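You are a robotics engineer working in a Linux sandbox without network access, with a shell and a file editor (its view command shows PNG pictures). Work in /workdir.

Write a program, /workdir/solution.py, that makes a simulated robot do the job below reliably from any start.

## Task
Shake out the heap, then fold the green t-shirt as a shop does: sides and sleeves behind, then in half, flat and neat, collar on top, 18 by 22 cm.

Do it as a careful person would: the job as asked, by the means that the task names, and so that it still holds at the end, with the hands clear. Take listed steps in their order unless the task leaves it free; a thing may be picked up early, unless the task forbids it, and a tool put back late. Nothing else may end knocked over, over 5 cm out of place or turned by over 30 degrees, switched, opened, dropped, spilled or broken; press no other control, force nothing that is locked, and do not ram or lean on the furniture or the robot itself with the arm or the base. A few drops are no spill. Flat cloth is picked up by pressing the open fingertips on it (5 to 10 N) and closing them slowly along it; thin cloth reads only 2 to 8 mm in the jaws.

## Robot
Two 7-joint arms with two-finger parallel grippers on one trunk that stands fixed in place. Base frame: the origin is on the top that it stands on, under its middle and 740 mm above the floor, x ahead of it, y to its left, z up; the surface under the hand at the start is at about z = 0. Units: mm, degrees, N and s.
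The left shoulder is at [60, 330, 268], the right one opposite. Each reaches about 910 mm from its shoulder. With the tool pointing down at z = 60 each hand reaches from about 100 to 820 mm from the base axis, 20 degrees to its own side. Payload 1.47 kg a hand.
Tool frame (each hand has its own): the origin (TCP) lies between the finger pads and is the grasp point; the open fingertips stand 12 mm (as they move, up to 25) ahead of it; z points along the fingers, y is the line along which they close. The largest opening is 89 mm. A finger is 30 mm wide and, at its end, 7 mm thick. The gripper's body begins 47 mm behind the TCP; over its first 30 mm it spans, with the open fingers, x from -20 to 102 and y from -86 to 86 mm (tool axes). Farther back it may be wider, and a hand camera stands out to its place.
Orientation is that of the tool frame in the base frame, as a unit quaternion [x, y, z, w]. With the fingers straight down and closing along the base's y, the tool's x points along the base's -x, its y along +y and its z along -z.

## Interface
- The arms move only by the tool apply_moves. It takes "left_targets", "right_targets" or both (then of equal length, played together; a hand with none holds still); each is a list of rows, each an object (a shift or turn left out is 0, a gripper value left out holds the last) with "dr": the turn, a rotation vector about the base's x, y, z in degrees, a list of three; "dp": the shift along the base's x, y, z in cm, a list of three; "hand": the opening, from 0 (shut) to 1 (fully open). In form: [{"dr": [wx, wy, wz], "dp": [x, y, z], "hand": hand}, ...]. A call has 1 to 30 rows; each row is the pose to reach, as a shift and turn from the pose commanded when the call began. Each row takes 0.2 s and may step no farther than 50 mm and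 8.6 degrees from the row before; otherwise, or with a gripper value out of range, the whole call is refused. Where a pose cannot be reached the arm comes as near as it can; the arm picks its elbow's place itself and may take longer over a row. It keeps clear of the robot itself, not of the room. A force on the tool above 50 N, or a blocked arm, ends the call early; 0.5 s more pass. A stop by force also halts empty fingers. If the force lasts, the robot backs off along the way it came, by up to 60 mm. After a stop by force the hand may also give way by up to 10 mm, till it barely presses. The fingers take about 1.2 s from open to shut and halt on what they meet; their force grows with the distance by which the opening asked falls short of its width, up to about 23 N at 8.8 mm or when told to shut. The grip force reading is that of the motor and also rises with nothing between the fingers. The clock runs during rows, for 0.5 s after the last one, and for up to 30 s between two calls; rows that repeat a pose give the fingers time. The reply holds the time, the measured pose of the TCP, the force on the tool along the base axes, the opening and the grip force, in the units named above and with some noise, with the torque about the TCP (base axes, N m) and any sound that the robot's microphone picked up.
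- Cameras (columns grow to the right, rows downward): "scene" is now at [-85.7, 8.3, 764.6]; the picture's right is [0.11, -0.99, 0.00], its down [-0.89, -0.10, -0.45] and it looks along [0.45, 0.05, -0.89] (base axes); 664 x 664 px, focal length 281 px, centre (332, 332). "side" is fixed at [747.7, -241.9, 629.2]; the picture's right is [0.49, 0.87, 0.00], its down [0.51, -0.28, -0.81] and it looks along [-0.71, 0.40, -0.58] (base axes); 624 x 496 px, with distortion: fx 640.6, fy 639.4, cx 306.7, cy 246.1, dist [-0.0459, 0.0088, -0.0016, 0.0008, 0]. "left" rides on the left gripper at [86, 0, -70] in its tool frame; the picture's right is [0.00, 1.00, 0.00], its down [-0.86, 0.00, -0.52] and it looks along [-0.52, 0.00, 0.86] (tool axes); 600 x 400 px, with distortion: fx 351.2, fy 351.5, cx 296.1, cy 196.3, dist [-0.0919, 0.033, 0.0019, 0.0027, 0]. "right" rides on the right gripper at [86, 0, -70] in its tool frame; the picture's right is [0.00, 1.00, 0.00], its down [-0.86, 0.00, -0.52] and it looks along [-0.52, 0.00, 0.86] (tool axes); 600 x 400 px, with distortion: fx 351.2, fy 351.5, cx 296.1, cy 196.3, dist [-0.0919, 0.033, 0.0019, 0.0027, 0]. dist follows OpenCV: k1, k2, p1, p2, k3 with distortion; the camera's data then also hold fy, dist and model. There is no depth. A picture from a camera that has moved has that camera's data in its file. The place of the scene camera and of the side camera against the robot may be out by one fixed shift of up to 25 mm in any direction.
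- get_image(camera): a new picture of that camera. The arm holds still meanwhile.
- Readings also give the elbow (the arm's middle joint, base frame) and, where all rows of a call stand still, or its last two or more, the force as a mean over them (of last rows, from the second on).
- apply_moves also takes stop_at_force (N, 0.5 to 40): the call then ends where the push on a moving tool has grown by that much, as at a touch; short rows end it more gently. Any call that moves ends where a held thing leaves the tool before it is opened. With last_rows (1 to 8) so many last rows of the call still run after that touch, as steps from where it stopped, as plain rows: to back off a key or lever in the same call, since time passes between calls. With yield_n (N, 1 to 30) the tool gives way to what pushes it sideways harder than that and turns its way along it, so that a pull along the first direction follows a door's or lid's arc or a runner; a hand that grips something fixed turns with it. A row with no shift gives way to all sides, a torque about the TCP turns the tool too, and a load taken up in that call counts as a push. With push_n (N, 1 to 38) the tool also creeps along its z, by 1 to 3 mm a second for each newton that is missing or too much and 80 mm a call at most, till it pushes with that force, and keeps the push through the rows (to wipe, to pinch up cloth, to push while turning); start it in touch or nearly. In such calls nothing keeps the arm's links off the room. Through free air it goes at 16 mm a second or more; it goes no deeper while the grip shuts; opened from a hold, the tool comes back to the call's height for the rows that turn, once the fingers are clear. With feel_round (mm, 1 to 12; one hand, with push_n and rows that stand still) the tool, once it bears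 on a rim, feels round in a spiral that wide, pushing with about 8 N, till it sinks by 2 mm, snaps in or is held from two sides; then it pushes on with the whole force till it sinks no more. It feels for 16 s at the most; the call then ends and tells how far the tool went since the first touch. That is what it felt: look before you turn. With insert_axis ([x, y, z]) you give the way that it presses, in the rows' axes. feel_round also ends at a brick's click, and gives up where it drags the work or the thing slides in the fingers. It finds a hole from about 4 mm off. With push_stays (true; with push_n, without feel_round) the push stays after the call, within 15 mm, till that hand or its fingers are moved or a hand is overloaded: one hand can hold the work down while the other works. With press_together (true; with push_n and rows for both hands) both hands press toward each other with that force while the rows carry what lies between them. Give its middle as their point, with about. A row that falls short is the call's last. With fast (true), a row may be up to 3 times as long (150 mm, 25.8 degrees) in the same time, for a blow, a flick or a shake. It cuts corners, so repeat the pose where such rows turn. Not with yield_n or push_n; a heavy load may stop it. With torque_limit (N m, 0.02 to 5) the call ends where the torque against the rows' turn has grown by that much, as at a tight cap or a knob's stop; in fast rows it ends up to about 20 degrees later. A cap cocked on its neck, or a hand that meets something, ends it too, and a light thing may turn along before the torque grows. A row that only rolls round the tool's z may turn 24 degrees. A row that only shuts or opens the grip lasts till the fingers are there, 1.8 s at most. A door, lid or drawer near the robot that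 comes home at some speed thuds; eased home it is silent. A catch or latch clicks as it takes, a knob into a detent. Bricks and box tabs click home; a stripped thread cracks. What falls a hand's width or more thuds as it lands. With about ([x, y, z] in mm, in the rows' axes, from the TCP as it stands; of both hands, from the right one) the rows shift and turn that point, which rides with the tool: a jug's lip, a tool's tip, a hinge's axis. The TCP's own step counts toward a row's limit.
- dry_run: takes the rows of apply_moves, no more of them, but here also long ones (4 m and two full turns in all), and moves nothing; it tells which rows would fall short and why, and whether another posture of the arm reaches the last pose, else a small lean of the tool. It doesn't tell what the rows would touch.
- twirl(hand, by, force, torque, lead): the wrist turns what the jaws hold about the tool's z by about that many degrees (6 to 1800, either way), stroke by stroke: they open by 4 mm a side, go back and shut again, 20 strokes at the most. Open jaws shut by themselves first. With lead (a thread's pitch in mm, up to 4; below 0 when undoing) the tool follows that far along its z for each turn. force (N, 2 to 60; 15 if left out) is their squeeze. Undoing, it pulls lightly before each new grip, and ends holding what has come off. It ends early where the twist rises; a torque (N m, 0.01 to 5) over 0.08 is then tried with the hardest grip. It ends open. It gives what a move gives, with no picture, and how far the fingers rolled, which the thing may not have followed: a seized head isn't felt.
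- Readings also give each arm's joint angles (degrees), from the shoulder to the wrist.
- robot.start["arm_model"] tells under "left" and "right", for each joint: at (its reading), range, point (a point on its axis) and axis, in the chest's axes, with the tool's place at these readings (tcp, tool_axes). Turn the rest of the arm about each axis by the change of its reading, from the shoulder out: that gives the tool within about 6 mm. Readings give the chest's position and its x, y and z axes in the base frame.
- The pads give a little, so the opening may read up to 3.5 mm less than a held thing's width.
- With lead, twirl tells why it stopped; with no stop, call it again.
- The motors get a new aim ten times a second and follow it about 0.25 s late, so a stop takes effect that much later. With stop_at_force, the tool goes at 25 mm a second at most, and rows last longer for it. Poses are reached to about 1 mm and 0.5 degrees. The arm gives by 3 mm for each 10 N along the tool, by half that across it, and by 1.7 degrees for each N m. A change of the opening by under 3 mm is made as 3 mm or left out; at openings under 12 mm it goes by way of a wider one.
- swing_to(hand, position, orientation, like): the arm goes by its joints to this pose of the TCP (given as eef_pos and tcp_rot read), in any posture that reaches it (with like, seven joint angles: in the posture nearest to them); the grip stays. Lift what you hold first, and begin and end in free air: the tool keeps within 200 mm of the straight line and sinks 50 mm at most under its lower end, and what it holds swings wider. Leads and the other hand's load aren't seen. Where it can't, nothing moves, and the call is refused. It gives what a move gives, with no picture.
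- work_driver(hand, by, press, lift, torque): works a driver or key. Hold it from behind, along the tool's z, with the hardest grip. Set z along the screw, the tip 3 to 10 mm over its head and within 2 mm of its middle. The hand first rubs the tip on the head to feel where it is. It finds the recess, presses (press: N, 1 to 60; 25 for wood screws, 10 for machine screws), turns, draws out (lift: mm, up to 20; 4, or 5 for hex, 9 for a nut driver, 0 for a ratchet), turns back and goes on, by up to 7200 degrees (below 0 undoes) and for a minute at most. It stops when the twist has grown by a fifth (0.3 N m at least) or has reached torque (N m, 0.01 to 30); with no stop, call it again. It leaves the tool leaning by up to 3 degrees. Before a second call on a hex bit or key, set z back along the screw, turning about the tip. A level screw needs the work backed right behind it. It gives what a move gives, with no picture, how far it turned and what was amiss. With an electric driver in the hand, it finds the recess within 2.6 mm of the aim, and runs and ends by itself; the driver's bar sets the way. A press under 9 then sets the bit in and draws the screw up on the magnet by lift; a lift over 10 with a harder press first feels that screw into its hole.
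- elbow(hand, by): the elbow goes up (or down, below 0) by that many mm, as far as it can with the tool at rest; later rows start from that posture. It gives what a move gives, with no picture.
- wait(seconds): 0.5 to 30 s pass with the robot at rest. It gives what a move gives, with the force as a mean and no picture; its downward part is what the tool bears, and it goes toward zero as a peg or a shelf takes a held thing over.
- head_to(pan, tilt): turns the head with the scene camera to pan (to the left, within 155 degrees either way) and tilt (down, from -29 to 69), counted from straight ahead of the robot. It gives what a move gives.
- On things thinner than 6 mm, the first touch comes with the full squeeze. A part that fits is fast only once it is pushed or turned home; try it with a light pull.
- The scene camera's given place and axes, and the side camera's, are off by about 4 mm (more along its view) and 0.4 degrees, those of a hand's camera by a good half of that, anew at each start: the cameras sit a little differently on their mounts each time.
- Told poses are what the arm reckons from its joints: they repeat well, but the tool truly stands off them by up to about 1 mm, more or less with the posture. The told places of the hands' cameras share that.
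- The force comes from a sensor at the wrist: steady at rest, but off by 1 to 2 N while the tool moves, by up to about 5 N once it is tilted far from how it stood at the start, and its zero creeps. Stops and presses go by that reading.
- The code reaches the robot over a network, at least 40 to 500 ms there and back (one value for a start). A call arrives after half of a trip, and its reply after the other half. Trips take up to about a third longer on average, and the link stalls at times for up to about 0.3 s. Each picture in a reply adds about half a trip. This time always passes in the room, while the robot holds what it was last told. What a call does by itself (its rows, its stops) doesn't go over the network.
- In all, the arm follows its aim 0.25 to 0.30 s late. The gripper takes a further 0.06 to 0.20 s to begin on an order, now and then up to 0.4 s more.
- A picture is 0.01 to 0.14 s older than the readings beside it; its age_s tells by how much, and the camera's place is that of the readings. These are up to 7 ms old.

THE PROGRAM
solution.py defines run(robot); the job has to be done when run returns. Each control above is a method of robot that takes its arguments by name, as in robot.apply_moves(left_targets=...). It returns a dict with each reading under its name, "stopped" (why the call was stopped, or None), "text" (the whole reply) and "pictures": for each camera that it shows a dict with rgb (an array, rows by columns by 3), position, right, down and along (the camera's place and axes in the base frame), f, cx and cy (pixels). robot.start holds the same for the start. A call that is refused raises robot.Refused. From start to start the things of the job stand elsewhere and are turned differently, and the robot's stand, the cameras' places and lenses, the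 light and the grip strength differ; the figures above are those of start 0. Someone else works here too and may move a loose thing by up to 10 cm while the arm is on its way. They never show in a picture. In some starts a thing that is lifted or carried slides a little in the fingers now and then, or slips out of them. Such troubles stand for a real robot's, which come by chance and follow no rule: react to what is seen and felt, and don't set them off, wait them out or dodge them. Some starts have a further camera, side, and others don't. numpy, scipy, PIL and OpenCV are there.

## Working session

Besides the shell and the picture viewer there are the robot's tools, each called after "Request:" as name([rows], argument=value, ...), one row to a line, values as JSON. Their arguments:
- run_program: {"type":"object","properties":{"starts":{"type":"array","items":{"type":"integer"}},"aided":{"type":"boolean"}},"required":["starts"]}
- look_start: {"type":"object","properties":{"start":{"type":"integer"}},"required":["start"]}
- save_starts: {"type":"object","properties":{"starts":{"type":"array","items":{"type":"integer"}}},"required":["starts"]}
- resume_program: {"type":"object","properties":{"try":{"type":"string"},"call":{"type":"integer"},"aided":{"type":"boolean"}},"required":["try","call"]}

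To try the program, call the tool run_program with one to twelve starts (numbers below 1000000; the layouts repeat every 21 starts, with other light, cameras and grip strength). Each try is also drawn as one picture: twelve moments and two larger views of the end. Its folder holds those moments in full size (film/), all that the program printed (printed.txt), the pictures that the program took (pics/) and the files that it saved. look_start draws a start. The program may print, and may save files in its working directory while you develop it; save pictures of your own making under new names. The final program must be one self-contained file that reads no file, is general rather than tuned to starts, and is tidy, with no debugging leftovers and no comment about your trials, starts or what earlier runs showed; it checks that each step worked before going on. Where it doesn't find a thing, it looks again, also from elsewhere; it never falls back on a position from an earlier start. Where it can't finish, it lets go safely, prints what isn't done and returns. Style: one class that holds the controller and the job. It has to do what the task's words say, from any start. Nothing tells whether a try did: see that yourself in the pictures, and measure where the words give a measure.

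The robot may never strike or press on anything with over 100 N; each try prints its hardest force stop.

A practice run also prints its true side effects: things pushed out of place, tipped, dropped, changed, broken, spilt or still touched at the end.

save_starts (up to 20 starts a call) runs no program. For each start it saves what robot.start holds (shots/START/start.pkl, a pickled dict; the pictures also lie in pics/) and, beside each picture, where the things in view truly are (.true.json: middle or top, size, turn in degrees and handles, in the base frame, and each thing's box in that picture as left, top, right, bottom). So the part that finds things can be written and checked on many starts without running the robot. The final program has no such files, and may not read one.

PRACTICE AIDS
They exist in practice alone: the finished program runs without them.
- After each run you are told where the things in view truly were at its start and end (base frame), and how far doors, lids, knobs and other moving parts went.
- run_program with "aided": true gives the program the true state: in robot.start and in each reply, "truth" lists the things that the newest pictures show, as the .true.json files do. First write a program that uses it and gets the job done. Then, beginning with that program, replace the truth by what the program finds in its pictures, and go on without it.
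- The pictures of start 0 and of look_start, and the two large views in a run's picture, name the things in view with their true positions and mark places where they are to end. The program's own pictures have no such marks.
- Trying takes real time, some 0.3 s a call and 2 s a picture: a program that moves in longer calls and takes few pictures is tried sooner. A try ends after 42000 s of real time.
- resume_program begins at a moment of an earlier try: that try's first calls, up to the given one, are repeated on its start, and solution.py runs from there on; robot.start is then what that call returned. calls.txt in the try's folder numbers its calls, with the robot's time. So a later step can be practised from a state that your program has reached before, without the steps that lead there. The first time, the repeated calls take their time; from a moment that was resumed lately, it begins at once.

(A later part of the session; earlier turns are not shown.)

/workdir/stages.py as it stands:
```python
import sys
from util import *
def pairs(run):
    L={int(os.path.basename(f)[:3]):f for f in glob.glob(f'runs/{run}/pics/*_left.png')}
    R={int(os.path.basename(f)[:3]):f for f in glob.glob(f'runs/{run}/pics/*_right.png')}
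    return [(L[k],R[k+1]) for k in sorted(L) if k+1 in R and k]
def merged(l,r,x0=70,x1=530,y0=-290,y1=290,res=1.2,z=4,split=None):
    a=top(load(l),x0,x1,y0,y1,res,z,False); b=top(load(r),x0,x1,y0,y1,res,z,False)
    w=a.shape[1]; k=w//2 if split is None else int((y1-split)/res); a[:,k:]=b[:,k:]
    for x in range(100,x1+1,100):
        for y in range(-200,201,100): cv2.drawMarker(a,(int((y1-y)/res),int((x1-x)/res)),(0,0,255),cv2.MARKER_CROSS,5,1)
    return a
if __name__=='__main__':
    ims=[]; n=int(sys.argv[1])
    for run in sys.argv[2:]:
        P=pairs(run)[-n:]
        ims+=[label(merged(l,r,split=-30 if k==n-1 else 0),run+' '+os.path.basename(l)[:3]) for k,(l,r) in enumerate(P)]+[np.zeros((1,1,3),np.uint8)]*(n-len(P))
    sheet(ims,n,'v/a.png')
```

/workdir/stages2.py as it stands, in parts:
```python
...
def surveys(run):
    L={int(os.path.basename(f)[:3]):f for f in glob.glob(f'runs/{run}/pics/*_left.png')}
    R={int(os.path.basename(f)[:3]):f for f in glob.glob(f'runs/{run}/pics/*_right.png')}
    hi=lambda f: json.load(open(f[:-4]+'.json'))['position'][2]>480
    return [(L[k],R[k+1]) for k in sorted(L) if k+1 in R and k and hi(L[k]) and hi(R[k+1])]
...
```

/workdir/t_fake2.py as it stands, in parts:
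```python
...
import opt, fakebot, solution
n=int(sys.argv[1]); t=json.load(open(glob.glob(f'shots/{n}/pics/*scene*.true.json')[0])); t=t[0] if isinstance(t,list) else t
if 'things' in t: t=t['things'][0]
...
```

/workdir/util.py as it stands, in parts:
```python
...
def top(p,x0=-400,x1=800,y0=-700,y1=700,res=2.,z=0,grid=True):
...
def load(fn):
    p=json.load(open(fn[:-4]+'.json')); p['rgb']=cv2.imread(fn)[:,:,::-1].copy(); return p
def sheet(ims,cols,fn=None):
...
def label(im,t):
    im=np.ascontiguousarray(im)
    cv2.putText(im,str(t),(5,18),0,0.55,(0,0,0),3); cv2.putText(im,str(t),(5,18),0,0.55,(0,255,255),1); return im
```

```bash
cd /workdir; sed -n 268,590p main.py
```

```text
                self.aim[hand], rows[hand] = rows[hand][:count][-1].copy(), rows[hand][count:]
            if stopped:
                for hand in HANDS:
                    self.aim[hand][:6] = self.measured(hand)[:6]
                if "stop_at_force" in options and "left the tool" not in stopped:
                    return
                raise Trouble(stopped)

    def eased(self, hand, p):
        """The pose, leaning away from the arm's own column as far as the elbow needs."""
        out = p[:2] - self.arm[hand]["points"][0, :2]
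        need = np.interp(p[2], (0, 40, 100, 200, 300, 400, 480), (228, 255, 300, 340, 345, 310, 250))
        way = unit(unit(out) + (1.0, 0.0))
        lean = p[4:6].copy()
        while np.linalg.norm(out + 4.5 * lean) < need and np.linalg.norm(lean) < 38.0:
            lean += 0.5 * way
        return changed(p, lean=lean)

    def route(self, steps, start=None):
        """The steps cut into short ones, each leaning as the elbows need."""
        last, route = dict(start or self.aim), []
        for step in steps:
            n = max(int(np.ceil(max(np.linalg.norm((p - last[hand])[:3]) / 80.0, 1e-6))) for hand, p in step.items())
            route += [{hand: self.eased(hand, p + (last[hand] - p) * (n - k) / n) for hand, p in step.items()} for k in range(1, n + 1)]
            last.update(step)
        return route

    def travel(self, steps, speed=95.0, then=(), rest=0):
        route = self.route(steps)
        self.prepare(route + list(then))
        self.move(route, speed, rest)

    @staticmethod
    def look_pose(hand):
        return pose((430.0, 170.0 * SIDE[hand]), 430.0)

    def get_ready(self):
        """Brings both arms over the table with their elbows tucked in."""
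        for hand in sorted(HANDS, key=lambda h: SIDE[h] * self.aim[h][1]):
            q, _ = self.solve(hand, np.array([[0.0, -10.0, 20.0, 90.0, 3.0, 100.0, 20.0]]), self.look_pose(hand))
            self.swing(hand, self.look_pose(hand), q[0])

    def withdraw(self, hands):
        """Takes empty hands up to where they look down on the table."""
        up = {}
        for hand in hands:
            p, home = self.aim[hand], self.look_pose(hand)
            up[hand] = changed(p + 0.3 * (home - p), x=max(p[0], 0.6 * p[0] + 0.4 * home[0]), z=max(p[2], 170.0), gap=p[6])
        self.travel([up, {hand: self.look_pose(hand) for hand in hands}])

    # ------------------------------------------------------------ gripping

    def grip_pose(self, hand, edge, inward, bite, like=None):
        """A pose on the table whose fingers take this bite of the cloth's edge, with a yaw near like."""
        like = -40.0 * SIDE[hand] if like is None else like
        yaw = like + (heading(inward) - like) % 180.0 - 90.0
        xy = edge + (bite - SPARE) / 2.0 * inward
        out, tilt = xy - self.arm[hand]["points"][0, :2], toward(yaw)
        lean = np.clip((236.0 - np.linalg.norm(out)) / (4.5 * max(abs(tilt @ unit(out)), 0.1)), 0.0, 20.0)
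        return pose(xy, 0.0, yaw, lean * tilt * np.sign(tilt @ out), bite + SPARE)

    def pinch(self, grips, edges=None, then=(), hover=40.0, high=None):
        """Presses the open fingertips on the cloth and closes them along it.

        Each hand in edges first looks where the edge lies that it faces from outside along the given way.
        """
        down = {hand: changed(p, z=p[2] + 2.0 + 0.26 * np.linalg.norm(p[4:6])) for hand, p in grips.items()}
        above = {hand: changed(p, z=hover) for hand, p in grips.items()}
        high = high or {hand: changed(p, z=hover + 110.0, x=max(p[0], 0.5 * p[0] + 170.0)) for hand, p in grips.items()}
        self.travel([high, above], then=[down] + list(then))
        self.prepare([down] + list(then))
        for hand, inward in (edges or {}).items():
            down[hand][:2] += self.edge_error(hand, down[hand], inward) * inward
        free = {hand: self.force(hand)[2] for hand in grips}
        self.move([{hand: changed(p, z=18.0) for hand, p in down.items()}, down], speed=22.0, rest=1)
        pressed = {hand: changed(p, z=p[2] - np.clip(0.3 * (5.0 - self.force(hand)[2] + free[hand]), -10.0, 2.5)) for hand, p in down.items()}
        self.move([{hand: changed(p, z=p[2] + 0.2 * k, gap=p[6] * (1.0 - k / 3.0)) for hand, p in pressed.items()} for k in range(4)])
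        self.confirm(grips)

    def confirm(self, hands):
        for hand in hands:
            if not self.holds(hand):
                raise Trouble("the %s hand holds no cloth" % hand)

    def release(self, away, gap=40.0):
        """Opens the hands, strokes each along its shift, which lays the held edge flat, and lifts it."""
        opened = {hand: changed(self.aim[hand], gap=gap) for hand in away}
        steps = [opened, opened]
        for share, rise in ((0.8, 0.0), (1.0, 40.0)):
            steps.append({hand: self.eased(hand, changed(p, xy=p[:2] + share * np.array(away[hand]), z=p[2] + rise)) for hand, p in opened.items()})
        self.move(steps, speed=30.0)

    def put_down(self):
        """Lays whatever is held on the table and takes both hands away."""
        holding = [hand for hand in HANDS if self.holds(hand)]
        if holding:
            middle = np.mean([self.aim[hand][:2] for hand in holding], axis=0)
            over = {hand: changed(self.aim[hand], xy=(300.0, 0.0) + self.aim[hand][:2] - middle, lean=(0, 0)) for hand in holding}
            empty = [hand for hand in HANDS if hand not in holding]
            if empty and self.aim[empty[0]][2] < 100.0:
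                self.release({empty[0]: (0.0, 0.0)})
            if empty:
                self.withdraw(empty)
                self.travel([{empty[0]: changed(self.aim[empty[0]], y=290.0 * SIDE[empty[0]])}])
            self.travel([over, {hand: changed(p, z=60.0) for hand, p in over.items()}], speed=60.0)
        self.release({hand: (0.0, 0.0) for hand in HANDS})
        self.withdraw(HANDS)

    # ------------------------------------------------------------ vision

    def picture(self, camera):
        return dict(self.robot.get_image(camera=camera)["pictures"][camera], name=camera)

    @staticmethod
    def project(picture, points):
        d = points - np.asarray(picture["position"])
        depth = d @ np.asarray(picture["along"])
        ahead = depth > 1.0
        depth = np.where(ahead, depth, 1.0)
        x, y = d @ np.asarray(picture["right"]) / depth, d @ np.asarray(picture["down"]) / depth
        if picture.get("dist") is not None:
            k1, k2, p1, p2, k3 = picture["dist"]
            r2 = x * x + y * y
            ahead &= r2 < 2.5
            s = 1 + r2 * (k1 + r2 * (k2 + r2 * k3))
            x, y = x * s + 2 * p1 * x * y + p2 * (r2 + 2 * x * x), y * s + p1 * (r2 + 2 * y * y) + 2 * p2 * x * y
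        u, v = picture["f"] * x + picture["cx"], picture.get("fy", picture["f"]) * y + picture["cy"]
        return np.where(ahead, u, -9.0).astype(np.float32), np.where(ahead, v, -9.0).astype(np.float32)

    def tints(self, picture, points):
        """Green against red and against blue at the points, counted from the table's grey, and which points show."""
        light = np.log(cv2.GaussianBlur(picture["rgb"].astype(np.float32), (0, 0), 0.7) + 8.0)
        tint = np.dstack([light[..., 1] - light[..., 0], light[..., 1] - light[..., 2]])
        height, width = tint.shape[:2]

        def sample(places):
            u, v = self.project(picture, places)
            return cv2.remap(tint, u, v, cv2.INTER_LINEAR), (u > 1) & (v > 1) & (u < width - 2) & (v < height - 2)

        table, shown = sample(np.dstack(np.meshgrid(np.arange(100.0, 400.0, 8.0), np.arange(-380.0, 380.0, 8.0), [0.0])))
        grey = shown & (np.abs(table).max(axis=2) < 0.14)
        if grey.sum() > 800:
            self.cast.setdefault(picture["name"], np.median(table[grey], axis=0))
        values, shown = sample(points)
        return values - self.cast.get(picture["name"], 0.0), shown

    @staticmethod
    def green(tint):
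        a, b = tint[..., 0], tint[..., 1]
        return (0.83 * a + 0.56 * b > 0.17) & (b > 0.25 * a) & (a > 0.5 * b)

    @staticmethod
    def printed(tint, green):
        """Where the chest print lies: a pale patch with green dots."""
        greenness = np.ascontiguousarray(tint[..., 0])
        dots = cv2.morphologyEx(greenness, cv2.MORPH_TOPHAT, disc(4)) > 0.1
        dots &= (ndimage.uniform_filter(green.astype(float), 9) < 0.6) & (np.abs(ndimage.uniform_filter(tint[..., 1], 9) - 0.1) < 0.12)
        core = cv2.morphologyEx(cv2.morphologyEx(dots.astype(np.uint8), cv2.MORPH_CLOSE, disc(8)), cv2.MORPH_OPEN, disc(4))
        return (cv2.morphologyEx(core | green, cv2.MORPH_CLOSE, disc(14)) & cv2.dilate(core, disc(14)) & (core | ~green)) > 0

    @staticmethod
    def largest(mask):
        labels, n = ndimage.label(ndimage.binary_opening(mask))
        return labels == 1 + np.argmax(np.bincount(labels.ravel(), minlength=2)[1:])

    def survey(self, hands=HANDS):
        """Maps the cloth on the table from above with the cameras of these hands."""
        self.withdraw(hands)
        grid = np.dstack([self.X, self.Y, np.full_like(self.X, 3.0)])
        cloth, self.seen = np.ones(self.X.shape, bool), np.zeros(self.X.shape, bool)
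        bare, self.print = np.zeros(self.X.shape, bool), np.zeros(self.X.shape, bool)
        for hand in hands:
            picture = self.picture(hand)
            tint, shown = self.tints(picture, grid)
            place, turn = tool_frame(self.aim[hand])
            fingers = [(x, s * y, z) for x, y, z in ((18, 13, 28), (20, 40, -20), (20, 60, -45)) for s in (-1, 1)]
            hidden = np.zeros(picture["rgb"].shape[:2], np.uint8)
            rim = np.c_[self.project(picture, place + turn.apply(fingers))]
            cv2.fillConvexPoly(hidden, cv2.convexHull(rim.astype(np.int32)), 1)
            shown &= cv2.remap(hidden, *self.project(picture, grid), cv2.INTER_NEAREST) == 0
            green = self.green(tint)
            printed = self.printed(tint, green) & shown
            cloth &= green | printed | ~shown
            self.print |= printed
            bare |= shown & (np.abs(tint).max(axis=2) < 0.2)
            self.seen |= shown
        cloth &= self.seen
        if self.table_end is None:
            beyond = ((bare | cloth)[:, np.abs(self.Y[0]) < 350.0].mean(axis=1) < 0.4) & (self.X[:, 0] > 300.0)
            self.table_end = self.X[np.argmax(beyond), 0] - 3.0
        self.seen &= self.X < self.table_end
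        self.cloth = ndimage.binary_fill_holes(self.largest(ndimage.binary_closing(cloth & self.seen, iterations=2)))
        self.print &= self.cloth
        if self.cloth.sum() * CELL ** 2 < 4000.0:
            raise Trouble("the shirt is not in sight")

    def edge_error(self, hand, grip, inward):
        """How much farther in than expected the hovering hand sees the cloth's edge."""
        sideways = np.array([-inward[1], inward[0]])
        along, beside = np.meshgrid(np.arange(-24.0, 40.0), np.arange(-10.0, 11.0))
        places = grip[:2] + (along[..., None] + SPARE - grip[6] / 2.0) * inward + beside[..., None] * sideways
        tint, shown = self.tints(self.picture(hand), np.dstack([places, np.full_like(along, 4.0)]))
        green = ndimage.binary_opening(self.green(tint) & shown, np.ones((1, 6)))
        error = np.median(np.where(green.any(axis=1), along[0, green.argmax(axis=1)], np.inf))
        if abs(error) > 22.0:
            raise Trouble("the shirt's edge is not where it was seen")
        return error

    def cloth_points(self):
        return np.c_[self.X[self.cloth], self.Y[self.cloth]]

    def rim(self):
        """The cloth's outline as a ring of points."""
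        ring = max(cv2.findContours(self.cloth.astype(np.uint8), cv2.RETR_EXTERNAL, cv2.CHAIN_APPROX_NONE)[0], key=len)[:, 0]
        return trace(np.c_[self.X[ring[:, 1], 0], self.Y[0, ring[:, 0]]], 3.0)

    def tips(self, radius=30.0):
        """Corners of the outline: each one's place, its way into the cloth and the share of cloth round it."""
        ring, points = self.rim(), self.cloth_points()
        around = disc(int(radius / CELL)).astype(np.float32)
        share = cv2.filter2D((self.cloth | ~self.seen).astype(np.float32), -1, around / around.sum())
        share[cv2.dilate(self.print.astype(np.uint8), disc(10)) > 0] = 1.0
        share = ndimage.map_coordinates(share, ((ring - (self.X[0, 0], self.Y[0, 0])) / CELL).T, order=1)
        found = np.flatnonzero((share == ndimage.minimum_filter1d(share, 21, mode="wrap")) & (share < 0.44))
        return [(ring[k], unit(points[np.linalg.norm(points - ring[k], axis=1) < 1.3 * radius].mean(axis=0) - ring[k]), share[k]) for k in found]

    def find_hem(self):
        """The two hem corners and the way from the hem into the shirt, if they lie free."""
        ring, best = self.rim(), (np.inf, None)
        holders = [self.aim[hand][:2] for hand in HANDS if self.holds(hand)]
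        tips = [tip for tip in self.tips() if tip[2] < 0.38 and all(np.linalg.norm(tip[0] - xy) > 90.0 for xy in holders)]
        for k, (a, into_a, _) in enumerate(tips):
            for b, into_b, _ in tips[:k]:
                span, along = np.linalg.norm(b - a), unit(b - a)
                up = np.array([-along[1], along[0]])
                up *= np.sign(up @ (into_a + into_b))
                if not 1.72 * HALF_BODY < span < 2.15 * HALF_BODY:
                    continue
                edges = np.vstack([np.linspace(a + 75.0 * up, a, 6), np.linspace(a, b, 12), np.linspace(b, b + 75.0 * up, 6)])
                off = np.linalg.norm(edges[:, None] - ring[None], axis=2).min(axis=1)
                if off.max() < 28.0 and off.mean() < min(11.0, best[0]):
                    best = (off.mean(), (a, b, up))
        return best[1]

    def hanging(self, hands):
        """The held cloth as the head sees it: how deep it hangs along the hands' line, and the area of print."""
        x, z = (np.mean([self.aim[hand][k] for hand in hands]) for k in (0, 2))
        Z, Y = np.meshgrid(np.arange(z - 30.0, -30.0, -3.0), np.arange(-360.0, 360.0, 3.0), indexing="ij")
        tint, shown = self.tints(self.picture("scene"), np.dstack([np.full_like(Z, x), Y, Z]))
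        ends = [self.aim[hand][1] for hand in hands]
        green = self.green(tint) & shown & (Y > min(ends) - 130.0) & (Y < max(ends) + 130.0)
        cloth = ndimage.binary_fill_holes(self.largest(ndimage.binary_closing(green, iterations=3)))
        if cloth.sum() < 1000:
            raise Trouble("no shirt hangs from the hands")
        return Y[0], np.where(cloth, z - Z, 0.0).max(axis=0), 9.0 * (cloth & ~green).sum()

    def locate(self, points, origin, angle):
        """Fits outline points in the shirt's axes to the cloth; gives its origin, its axes and its misfit."""
        distance = CELL * (ndimage.distance_transform_edt(~self.cloth) - ndimage.distance_transform_edt(self.cloth))
        sure = ndimage.binary_erosion(self.seen, iterations=5)

        def axes(angle):
            return np.array([toward(angle), toward(angle - 90.0)])

        def misses(fit):
            cells = ((fit[:2] + points @ axes(fit[2]) - (self.X[0, 0], self.Y[0, 0])) / CELL).T
            return ndimage.map_coordinates(distance, cells, order=1, mode="nearest") * ndimage.map_coordinates(sure, cells, order=0)

        fit = np.r_[origin, angle]
        for scale in (25.0, 5.0):
            fit = optimize.least_squares(misses, fit, loss="cauchy", f_scale=scale, diff_step=None, x_scale=(1.0, 1.0, 0.3), max_nfev=25).x
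        return fit[:2], axes(fit[2]), np.abs(misses(fit))

    # ------------------------------------------------------------ shaking out

    def shake(self, hands, drop):
        up = {hand: self.aim[hand] for hand in hands}
        down = {hand: changed(p, z=p[2] - drop) for hand, p in up.items()}
        self.move([down, down, up, up] * 2, speed=140.0, rest=3)
        self.confirm(hands)

    def pair(self, middle, z, span, turn=0.0, leans=((0, 0), (0, 0)), yaws=(-90.0, 90.0)):
        """A step with the hands span apart round a middle, their line turned from the base's y."""
        return {hand: pose(middle + SIDE[hand] * span / 2.0 * toward(90.0 + turn), z, yaw + turn, lean)
                for hand, lean, yaw in zip(HANDS, leans, yaws)}

    def pick_up(self):
        """Takes the heap by a tab that sticks out toward the cameras; gives the hand that holds it."""
        choices = []
        for tip, into, share in self.tips():
            doubt = 0.3 * max(into[0], 0.0) + sum(np.linalg.norm(tip - place) < 45.0 for place in self.tried)
            xy = tip + (6.0 + 20.0 * max(into[0], 0.0)) * into
            for hand in HANDS:
                reach = np.linalg.norm(xy - self.arm[hand]["points"][0, :2])
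                if np.linalg.norm(xy) > 135.0 and 250.0 < reach < 700.0 and xy[0] < self.table_end - 20.0:
                    choices.append((share + doubt + reach / 5000.0, hand, tip, xy, into))
        if not choices:
            raise Trouble("no edge of the shirt is in reach")
        _, hand, tip, xy, into = min(choices, key=lambda choice: choice[0])
        self.tried.append(tip)
        self.step_aside(OTHER[hand])
        self.pinch({hand: self.grip_pose(hand, xy, into, 32.0)}, hover=85.0)
        self.tried.clear()
        return hand

    def step_aside(self, hand):
        self.travel([{hand: pose((450.0, 310.0 * SIDE[hand]), 330.0)}])

    def trail_from_one(self, hand):
        """Shakes the shirt from one hand and trails it over the table, its lowest corner last."""
        s, p = SIDE[hand], self.aim[hand]
        top = pose((330.0, -70.0 * s), 590.0, 0.0, (-5.0, 35.0 * s))
        self.travel([{hand: changed(p, z=150.0, x=np.clip(p[0], 280.0, 380.0), y=0.5 * p[1], gap=0.0)}, {hand: top}], speed=80.0)
        self.shake([hand], 130.0)
        touch = pose((320.0, -170.0 * s), 480.0, 0.0, (-10.0, 35.0 * s))
        self.travel([{hand: touch}, {hand: pose((320.0, 230.0 * s), 80.0)}], speed=48.0)
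        self.confirm([hand])

    def stretch(self):
        """Lifts the shirt with both hands, draws it taut and shakes it; gives the span."""
        span = np.clip(np.linalg.norm(self.aim["left"][:2] - self.aim["right"][:2]), 230.0, 420.0)
        yaws = [np.clip(self.aim[hand][3], *sorted((0.0, -60.0 * SIDE[hand]))) for hand in HANDS]
        lifted = {hand: changed(self.aim[hand], z=max(self.aim[hand][2], 70.0)) for hand in HANDS}
```

```bash
cd /workdir; ls runs/008_start3 runs/008_start3/film runs/009_start109 | head -80; cat runs/009_start109/calls.txt | sed -n 40,80p | cut -c1-200; cat stages2.py; cat close.py
```

```text
runs/008_start3:
calls.txt
film
film.png
log.txt
pics
printed.txt
solution.py

runs/008_start3/film:
00_0s.png
01_25s.png
02_39s.png
03_61s.png
04_89s.png
05_104s.png
06_134s.png
07_167s.png
08_188s.png
09_213s.png
10_268s.png
11_311s.png

runs/009_start109:
calls.txt
film
film.png
log.txt
pics
printed.txt
solution.py
40 88.8 s apply_moves
41 92.0 s apply_moves
42 93.0 s apply_moves
43 93.1 s get_image
44 94.5 s swing_to
45 98.6 s apply_moves
46 102.8 s apply_moves
47 105.1 s apply_moves
48 107.2 s apply_moves
49 109.8 s apply_moves
50 109.9 s get_image
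51 110.2 s get_image
52 114.1 s apply_moves
53 114.3 s get_image
54 115.8 s apply_moves
55 119.4 s apply_moves
56 121.0 s apply_moves
57 121.1 s get_image
58 121.3 s get_image
59 121.5 s get_image
60 125.3 s apply_moves
61 125.4 s get_image
62 125.6 s get_image
63 125.8 s get_image
64 128.1 s apply_moves
65 128.2 s get_image
66 128.4 s get_image
67 128.6 s get_image
68 131.3 s apply_moves
69 131.4 s get_image
70 131.7 s get_image
71 135.3 s apply_moves
72 135.4 s get_image
73 137.7 s apply_moves
74 145.0 s apply_moves
75 146.6 s apply_moves
76 146.7 s get_image
77 146.9 s get_image
78 147.1 s get_image
79 150.0 s apply_moves
80 150.1 s get_image
import sys
from util import *
from stages import merged
def surveys(run):
    L={int(os.path.basename(f)[:3]):f for f in glob.glob(f'runs/{run}/pics/*_left.png')}
    R={int(os.path.basename(f)[:3]):f for f in glob.glob(f'runs/{run}/pics/*_right.png')}
    hi=lambda f: json.load(open(f[:-4]+'.json'))['position'][2]>480
    return [(L[k],R[k+1]) for k in sorted(L) if k+1 in R and k and hi(L[k]) and hi(R[k+1])]
if __name__=='__main__':
    ims=[]; cols=int(sys.argv[1]); res=float(sys.argv[2])
    for a in sys.argv[3:]:
        run,*sl=a.split(':'); P=surveys(run)
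        if sl: P=[P[int(k)] for k in sl[0].split(',')]
        ims+=[label(merged(l,r,res=res,split=0),run[4:]+' '+os.path.basename(l)[:3]) for l,r in P]
    sheet(ims,cols,'v/a.png')
import sys
from util import *
ims=[]; cols=int(sys.argv[1])
for a in sys.argv[2:]:
    run,rng,cam=a.split(':'); lo,hi=map(int,rng.split('-'))
    for f in sorted(glob.glob(f'runs/{run}/pics/*.png')):
        k=int(os.path.basename(f)[:3]); c=os.path.basename(f)[4:-4]
        if lo<=k<=hi and c[0] in cam and c in('left','right'):
            p=load(f)
            if p['position'][2]<400: ims.append(label(cv2.resize(p['rgb'][40:400,60:540,::-1],(330,248),interpolation=cv2.INTER_AREA),run[9:]+' %d%s'%(k,c[0])))
sheet(ims,cols,'v/a.png')
```

```bash
cd /workdir; cat runs/009_start109/log.txt | sed -n 60,150p | cut -c1-330
```

```text
lay_out        apply real 19 t 107.2   l [483, 150, 300, -126, 0, 0] F[0.2, 0.1, -0.3] w0.0 el[87, 309, 564] r [296, -109, 299, 54, 5, 2] F[-0.3, -0.1, -0.1] w0.0 el[-51, -310, 543]
withdraw       apply real 9 t 109.8   l [429, 170, 430, 0, 0, 0] F[0.1, -0.1, 0.2] w0.0 el[52, 300, 564] r [431, -171, 430, 0, 0, 0] F[-0.1, -0.4, -0.2] w0.0 el[54, -301, 564]
   truth left [[175, 215, 9], [465, 200, -20], [465, -117, -126], [159, -107, 1]] [340.0, -208.0, 2.0] 0.84 21.0 [[140, -145], [454, -190], [475, 202], [175, 215]]
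   truth right [[175, 215, 9], [465, 200, -20], [465, -117, -126], [159, -107, 1]] [340.0, -208.0, 2.0] 0.84 21.0 [[140, -145], [454, -190], [475, 202], [175, 215]]
   pinch {'left': [188.0, 193.0, 0.0, -90.0, -0.0, -15.0, 32.0], 'right': [139.0, -88.0, 0.0, 90.0, 0.0, 0.0, 32.0]}
pinch          apply real 10 t 114.1   l [188, 193, 40, -90, 4, -16] F[-0.2, 0.0, -0.3] w32.1 el[-55, 344, 542] r [139, -88, 40, 90, 0, 0] F[-0.2, 0.0, 0.0] w31.6 el[-66, -364, 536]
   truth left [[175, 215, 9], [465, 200, -20], [465, -117, -126], [159, -107, 1]] [340.0, -208.0, 2.0] 0.84 21.0 [[140, -145], [454, -190], [475, 202], [175, 215]]
   edge_error left -4.0
pinch          apply real 21 t 115.8   l [184, 194, 6, -90, 0, -15] F[-0.3, 0.2, 0.9] w32.1 el[-36, 333, 550] r [140, -87, 4, 90, 0, 0] F[-0.4, -0.8, 5.6] w31.6 el[-24, -324, 554]
pinch          apply real 216 t 119.4   l [184, 192, 6, -90, 0, -14] F[-0.3, -0.2, 2.4] w2.4 el[-36, 332, 550] r [141, -86, 4, 90, 0, 0] F[0.4, 0.0, 3.8] w4.3 el[-25, -325, 553]
fold_side      apply real 172 t 121.0   l [91, 193, 11, -90, 16, -18] F[0.2, 0.0, -0.2] w2.4 el[-22, 346, 554] r [44, -87, 12, 90, 38, -12] F[1.5, 0.1, 6.9] w4.3 el[49, -306, 565]
   truth side [[89, 211, 9], [375, 204, 9], [472, -117, -15], [47, -105, 1]] [233.0, -204.0, 2.0] 0.95 39.0 [[93, 215], [43, -149], [467, -124], [384, 201]]
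fold_side      apply real 337 t 125.3   l [182, 193, 14, -90, 20, 0] F[0.5, 0.1, 0.3] w2.4 el[14, 331, 562] r [229, -87, 17, 90, 20, 0] F[0.0, 0.0, 0.1] w4.3 el[101, -290, 560]
   truth side [[179, 211, 8], [375, 204, 9], [472, -116, -15], [217, -105, 15]] [235.0, -205.0, 2.0] 0.75 38.0 [[147, 214], [152, -193], [467, -124], [384, 201]]
release        apply real 174 t 128.1   l [228, 194, 54, -90, 20, 0] F[0.8, 0.2, 0.1] w21.6 el[11, 331, 562] r [274, -88, 57, 90, 20, 0] F[-0.4, 0.0, -0.2] w22.4 el[99, -297, 561]
   truth side [[180, 213, 15], [375, 204, 9], [472, -116, -16], [228, -103, 23]] [235.0, -206.0, 2.0] 0.75 28.0 [[142, 213], [152, -194], [467, -124], [381, 205]]
withdraw       apply real 10 t 131.3   l [430, 169, 430, 0, 0, 0] F[-0.1, 0.1, 0.0] w0.0 el[56, 308, 565] r [430, -169, 430, 0, 0, 0] F[-0.2, -0.2, -0.2] w0.0 el[56, -315, 565]
   truth left [[180, 213, 15], [375, 204, 9], [472, -116, -16], [228, -103, 23]] [235.0, -206.0, 2.0] 0.75 28.0 [[142, 213], [152, -194], [467, -124], [381, 205]]
   truth right [[180, 213, 15], [375, 204, 9], [472, -116, -16], [228, -103, 23]] [235.0, -206.0, 2.0] 0.75 28.0 [[142, 213], [152, -194], [467, -124], [381, 205]]
   pinch {'left': [380.0, 193.0, 0.0, -90.0, -0.0, -0.0, 32.0], 'right': [434.0, -99.0, 0.0, 90.0, 0.0, 0.0, 32.0]}
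pinch          apply real 10 t 135.3   l [380, 192, 41, -90, 0, 0] F[0.0, 0.0, 0.0] w31.6 el[84, 314, 564] r [434, -99, 41, 90, 0, 0] F[-0.1, -0.5, -0.4] w32.3 el[156, -289, 547]
   truth left [[180, 213, 15], [375, 204, 9], [472, -116, -16], [228, -103, 23]] [235.0, -206.0, 2.0] 0.75 28.0 [[142, 213], [152, -194], [467, -124], [381, 205]]
   edge_error left -1.0
pinch          apply real 114 t 137.7   l [382, 192, 4, -90, 0, 0] F[-0.8, 0.2, 5.8] w32.1 el[122, 307, 558] r [434, -99, 3, 90, 0, 0] F[0.2, -0.2, 1.7] w32.3 el[182, -281, 535]
pinch          apply real 534 t 145.0   l [382, 192, 5, -90, 0, 0] F[-0.6, -0.2, 3.6] w2.4 el[122, 307, 558] r [434, -99, 3, 90, 0, 0] F[-0.8, -0.3, 3.0] w3.2 el[182, -281, 535]
fold_side      apply real 136 t 146.6   l [466, 193, 10, -90, 0, 0] F[-0.1, -0.1, 0.0] w2.4 el[176, 304, 541] r [520, -99, 10, 90, -16, 0] F[-0.1, -0.2, 0.1] w3.2 el[198, -265, 524]
   truth side [[273, 211, 15], [468, 199, 0], [547, -111, -6], [327, -104, 23]] [338.0, -206.0, 2.0] 0.72 28.0 [[235, 211], [254, -198], [522, -147], [467, 204]]
fold_side      apply real 208 t 150.0   l [366, 193, 14, -90, -12, -8] F[-0.4, -0.3, -0.2] w2.4 el[88, 310, 564] r [308, -98, 16, 90, -12, 8] F[-0.1, -0.9, 0.4] w3.2 el[87, -295, 562]
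   truth side [[272, 211, 15], [382, 199, 16], [332, -110, 32], [309, -105, 12]] [335.0, -207.0, 2.0] 0.49 39.0 [[234, 211], [252, -199], [403, -205], [411, 215]]
release        apply real 182 t 153.2   l [320, 193, 53, -90, -12, -8] F[-0.5, -0.3, 0.1] w22.4 el[-1, 341, 559] r [263, -99, 57, 90, -12, 8] F[-0.1, 0.2, -0.4] w22.0 el[21, -335, 563]
   truth side [[272, 211, 15], [386, 200, 17], [329, -106, 40], [312, -105, 14]] [336.0, -207.0, 2.0] 0.5 40.0 [[234, 211], [252, -199], [403, -207], [415, 213]]
prepare        swing real 3 t 155.0   l [321, 193, 53, -90, -12, -8] F[-0.7, -0.1, -0.2] w22.4 el[0, 341, 559] r [264, -98, 57, 90, -12, 8] F[0.1, -0.5, -0.2] w22.0 el[-3, -319, 559]
prepare        swing real 3 t 156.1   l [321, 193, 53, -90, -12, -8] F[-0.6, 0.0, -0.1] w22.4 el[-14, 323, 556] r [263, -98, 57, 90, -12, 8] F[0.2, -0.5, -0.2] w22.0 el[-3, -320, 559]
withdraw       apply real 5 t 157.9   l [430, 170, 430, 0, 0, 0] F[0.4, -0.1, -0.3] w0.0 el[54, 309, 565] r [429, -170, 430, 0, 0, 0] F[-0.4, -0.6, -0.2] w0.0 el[53, -311, 565]
   truth left [[272, 211, 15], [386, 200, 17], [329, -106, 40], [312, -105, 14]] [336.0, -207.0, 2.0] 0.5 40.0 [[234, 211], [252, -199], [403, -207], [415, 213]]
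   truth right [[272, 211, 15], [386, 200, 17], [329, -106, 40], [312, -105, 14]] [336.0, -207.0, 2.0] 0.5 40.0 [[234, 211], [252, -199], [403, -207], [415, 213]]
prepare        swing real 6 t 159.9   l [430, 170, 430, 0, 0, 0] F[-0.1, 0.0, 0.1] w0.0 el[54, 309, 565] r [430, -170, 430, 0, 0, 0] F[-0.4, -0.2, 0.1] w0.0 el[47, -279, 561]
fold_in_half   apply real 9 t 162.5   l [430, 170, 430, 0, 0, 0] F[-0.1, 0.1, 0.1] w0.0 el[54, 309, 565] r [330, -170, 153, 150, 6, 0] F[0.1, -0.1, -0.3] w33.6 el[-21, -316, 554]
fold_in_half   apply real 4 t 163.6   l [430, 170, 430, 0, 0, 0] F[-0.2, 0.0, 0.1] w0.0 el[54, 309, 565] r [295, -170, 100, 180, 8, 0] F[-0.1, -0.1, 0.0] w33.6 el[-10, -328, 557]
   pinch {'left': [394.0, -205.0, 1.0, 0.0, 8.0, 0.0, 34.0], 'right': [260.0, -187.0, 1.0, 180.0, 8.0, 0.0, 34.0]}
pinch          apply real 7 t 166.2   l [394, -206, 40, 0, 8, 0] F[0.2, 0.1, 0.0] w33.6 el[253, 163, 422] r [260, -187, 40, 180, 8, 0] F[-0.2, -0.3, -0.1] w33.6 el[-2, -328, 559]
   truth left [[272, 211, 15], [386, 200, 17], [329, -106, 40], [312, -105, 14]] [336.0, -207.0, 2.0] 0.5 40.0 [[234, 211], [252, -199], [403, -207], [415, 213]]
   edge_error left -1.0
   truth right [[272, 211, 15], [386, 200, 17], [329, -106, 40], [312, -105, 14]] [336.0, -207.0, 2.0] 0.5 40.0 [[234, 211], [252, -199], [403, -207], [415, 213]]
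   edge_error right -9.0
pinch          apply real 47 t 168.1   l [394, -206, 6, 0, 8, 0] F[0.3, 0.2, 1.5] w33.6 el[258, 157, 407] r [261, -196, 6, 180, 8, 0] F[-0.7, -0.7, 3.2] w33.6 el[39, -317, 565]
pinch          apply real 431 t 175.2   l [395, -206, 6, 0, 8, 0] F[0.6, 0.5, 2.8] w2.0 el[258, 157, 407] r [261, -196, 6, 180, 8, 0] F[-0.2, 1.0, 3.6] w0.8 el[38, -317, 565]
   TROUBLE the right hand holds no cloth
release        apply real 161 t 177.6   l [395, -206, 6, 0, 8, 0] F[0.7, 0.5, 2.8] w2.0 el[258, 157, 407] r [260, -197, 45, 180, 8, 0] F[-0.4, -0.4, -0.4] w39.6 el[-11, -331, 557]
   truth side [[273, 200, 15], [385, 189, 17], [331, -119, 40], [313, -117, 14]] [335.0, -221.0, 2.0] 0.51 40.0 [[235, 200], [248, -206], [389, -235], [414, 204]]
```

View /workdir/runs/008_start3/film.png

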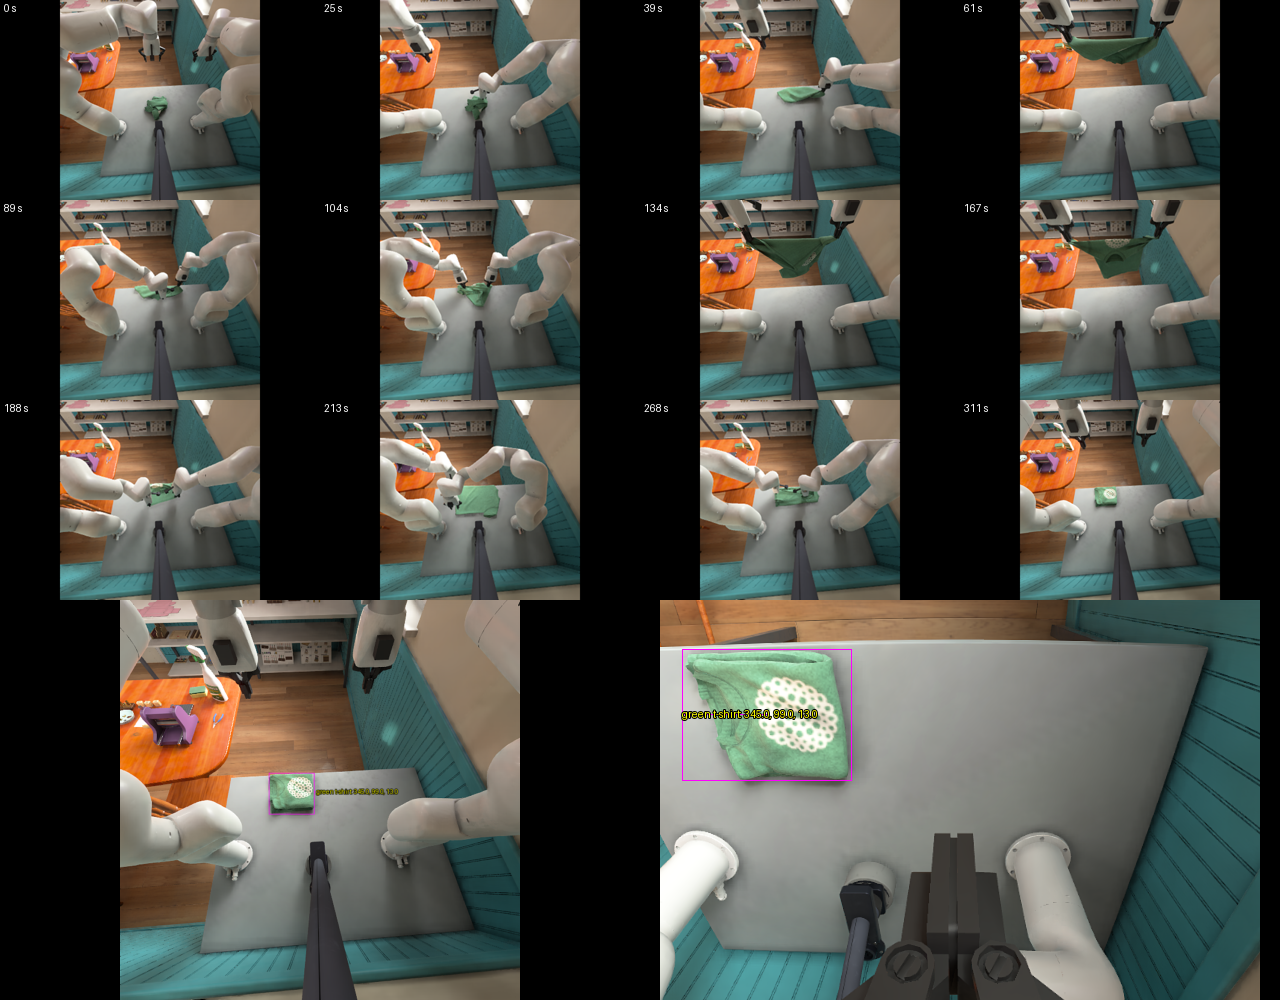

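```bash
cd /workdir; python stages2.py 4 1.2 008_start3:-4,-3,-2,-1 009_start109:0,1,2,3 009_start107:0,1,2,3 2>&1 | tail -3; cat runs/008_start3/printed.txt | tail -8; cat util.py; cat stages.py
```

```text
flat [311. 202.] [0.999 0.039] 3.8 28.0 0.0
one side [228. 209.] [1.    0.019] 8.6 38.0 edge -90
strip [341.88   1.22] [[ 1.    0.02]
 [ 0.02 -1.  ]] [193.5  438.16]
folded [339. 112.] [[ 1.  0.]
 [ 0. -1.]] [206. 216.] 14076.0
table end 459.0
import numpy as np, cv2, json, pickle, glob, os
def project(p,P):
    P=np.asarray(P,float); d=P-np.asarray(p['position'])
    x=d@np.asarray(p['right']); y=d@np.asarray(p['down']); z=d@np.asarray(p['along'])
    ok=z>1; z=np.where(ok,z,1)
    x=x/z;y=y/z
    if p.get('dist') is not None:
        k1,k2,p1,p2,k3=p['dist']; r2=x*x+y*y; ok=ok&(r2<1.8)
        s=1+k1*r2+k2*r2*r2+k3*r2**3
        x,y=x*s+2*p1*x*y+p2*(r2+2*x*x), y*s+p1*(r2+2*y*y)+2*p2*x*y
    u=p['f']*x+p['cx']; v=p.get('fy',p['f'])*y+p['cy']
    return np.stack([np.where(ok,u,-1),np.where(ok,v,-1)],-1)
def top(p,x0=-400,x1=800,y0=-700,y1=700,res=2.,z=0,grid=True):
    xs=np.arange(x1,x0,-res); ys=np.arange(y1,y0,-res)
    X,Y=np.meshgrid(xs,ys,indexing='ij')
    uv=project(p,np.stack([X,Y,np.full_like(X,z)],-1)).astype(np.float32)
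    im=cv2.remap(np.ascontiguousarray(p['rgb'][:,:,::-1]),uv[...,0],uv[...,1],cv2.INTER_CUBIC)
    if grid:
        for x in range(int(np.ceil(x0/100))*100,int(x1)+1,100):
            for y in range(int(np.ceil(y0/100))*100,int(y1)+1,100):
                cv2.drawMarker(im,(int((y1-y)/res),int((x1-x)/res)),(0,0,255) if (x==0 or y==0) else (0,255,255),cv2.MARKER_CROSS,5,1)
    return im
def load(fn):
    p=json.load(open(fn[:-4]+'.json')); p['rgb']=cv2.imread(fn)[:,:,::-1].copy(); return p
def sheet(ims,cols,fn=None):
    h=max(i.shape[0] for i in ims); w=max(i.shape[1] for i in ims)
    rows=(len(ims)+cols-1)//cols
    S=np.zeros((rows*h,cols*w,3),np.uint8)
    for k,i in enumerate(ims):
        if i.ndim==2: i=cv2.cvtColor(i,cv2.COLOR_GRAY2BGR)
        S[k//cols*h:k//cols*h+i.shape[0],k%cols*w:k%cols*w+i.shape[1]]=i
    if fn: cv2.imwrite(fn,S)
    return S
def label(im,t):
    im=np.ascontiguousarray(im)
    cv2.putText(im,str(t),(5,18),0,0.55,(0,0,0),3); cv2.putText(im,str(t),(5,18),0,0.55,(0,255,255),1); return im
import sys
from util import *
def pairs(run):
    L={int(os.path.basename(f)[:3]):f for f in glob.glob(f'runs/{run}/pics/*_left.png')}
    R={int(os.path.basename(f)[:3]):f for f in glob.glob(f'runs/{run}/pics/*_right.png')}
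    return [(L[k],R[k+1]) for k in sorted(L) if k+1 in R and k]
def merged(l,r,x0=70,x1=530,y0=-290,y1=290,res=1.2,z=4,split=None):
    a=top(load(l),x0,x1,y0,y1,res,z,False); b=top(load(r),x0,x1,y0,y1,res,z,False)
    w=a.shape[1]; k=w//2 if split is None else int((y1-split)/res); a[:,k:]=b[:,k:]
    for x in range(100,x1+1,100):
        for y in range(-200,201,100): cv2.drawMarker(a,(int((y1-y)/res),int((x1-x)/res)),(0,0,255),cv2.MARKER_CROSS,5,1)
    return a
if __name__=='__main__':
    ims=[]; n=int(sys.argv[1])
    for run in sys.argv[2:]:
        P=pairs(run)[-n:]
        ims+=[label(merged(l,r,split=-30 if k==n-1 else 0),run+' '+os.path.basename(l)[:3]) for k,(l,r) in enumerate(P)]+[np.zeros((1,1,3),np.uint8)]*(n-len(P))
    sheet(ims,n,'v/a.png')
```

View /workdir/v/a.png

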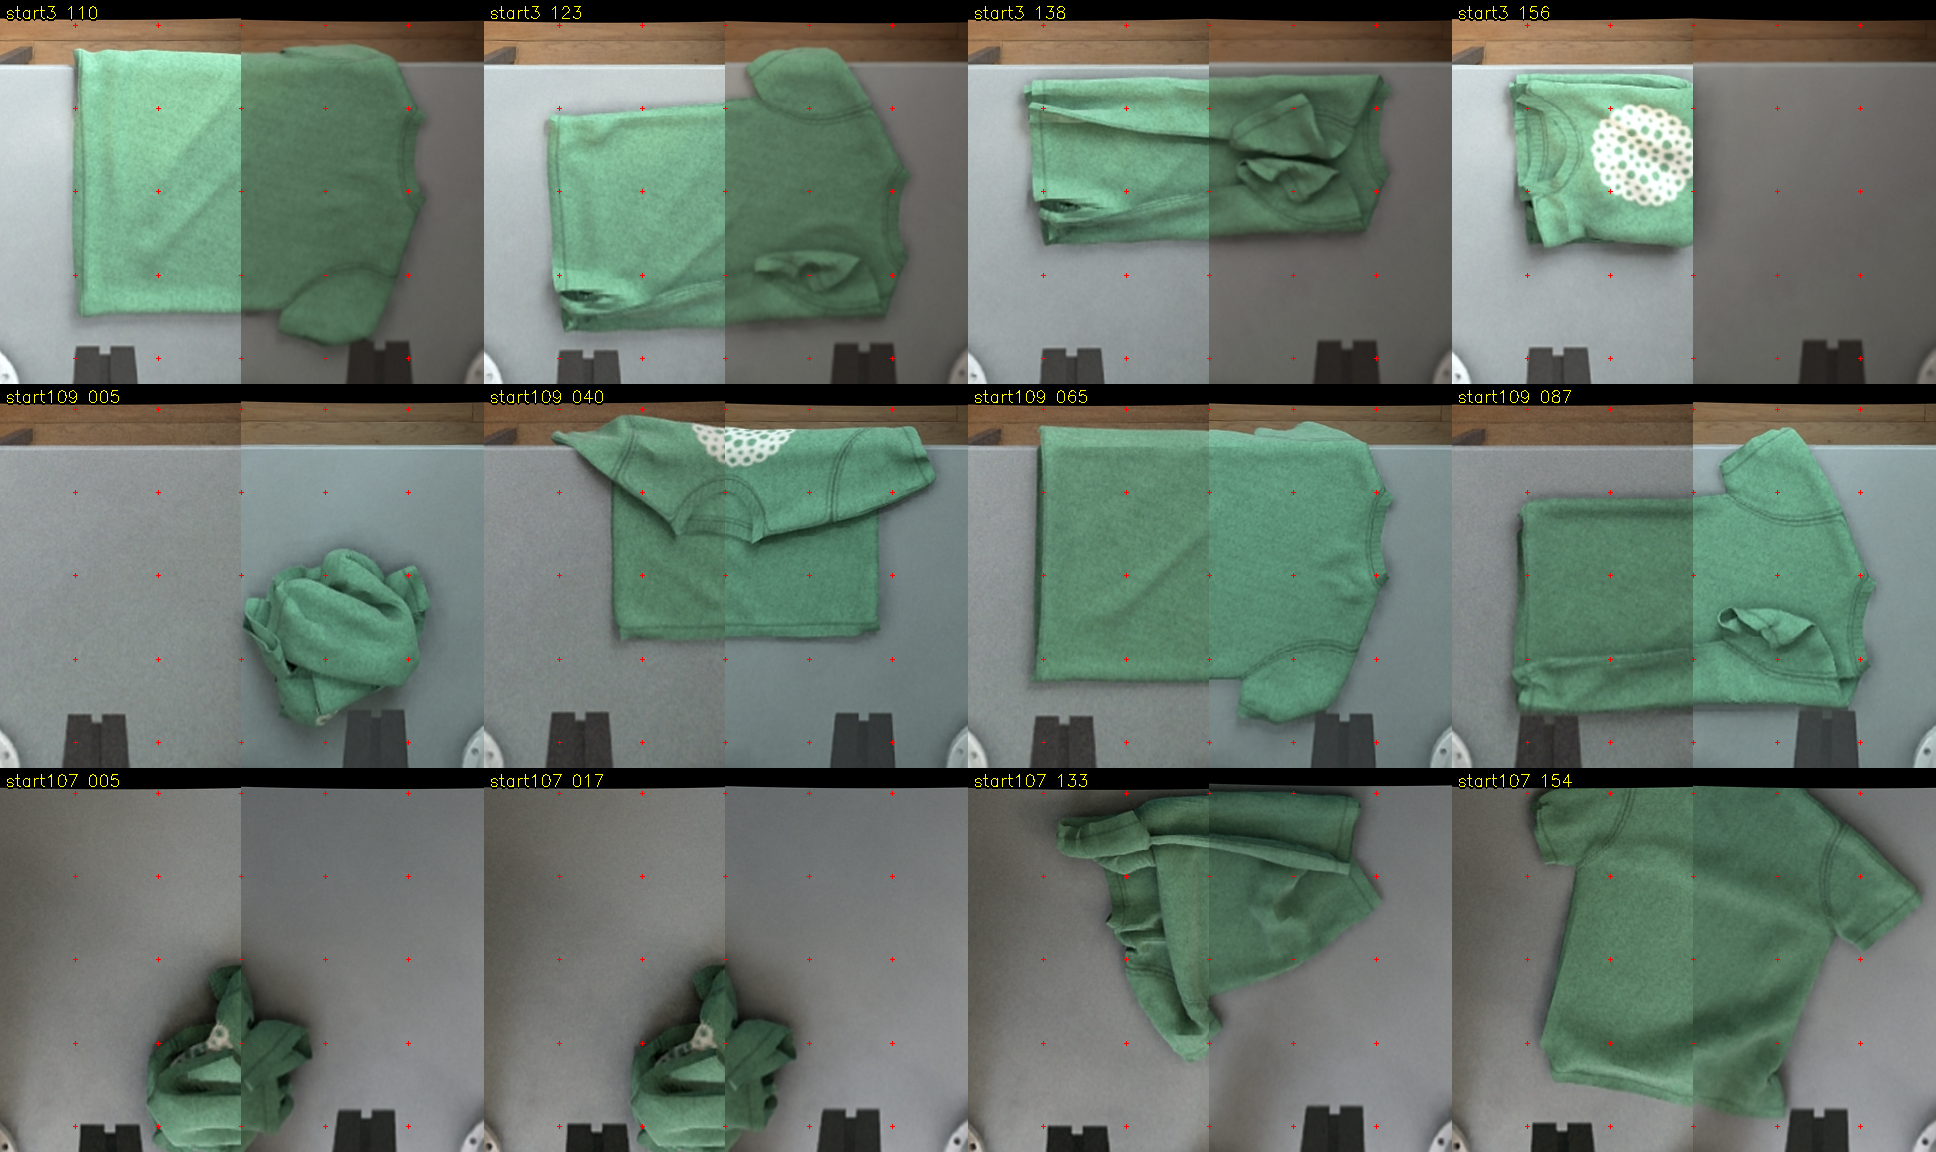

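```bash
cd /workdir; cat > t_sl.py <<'EOF'
import sys
from util import *
from stages2 import surveys
import re
ims=[]
for run in sorted(os.listdir('runs')):
    if run[:3] not in ('007','008','009'): continue
    for l,r in surveys(run):
        t=r[:-4]+'.true.json'
        a=top(load(r),60,300,-260,20,1.,4,False)
        # flat test: green fraction in body box
        b=top(load(l),200,420,-20,170,4,4,False).astype(int); c=top(load(r),200,420,-180,-20,4,4,False).astype(int)
        g=lambda i:((i[...,1]>i[...,2]*1.15)).mean()
        n=top(load(l),180,215,20,170,4,4,False).astype(int)
        if g(b)>.97 and g(c)>.95 and g(n)>.8: ims.append(label(a,run[2:].replace('start','')+' '+os.path.basename(r)[:3]))
sheet(ims,6,'v/a.png'); print(len(ims))
EOF
python t_sl.py
```

```text
13
```

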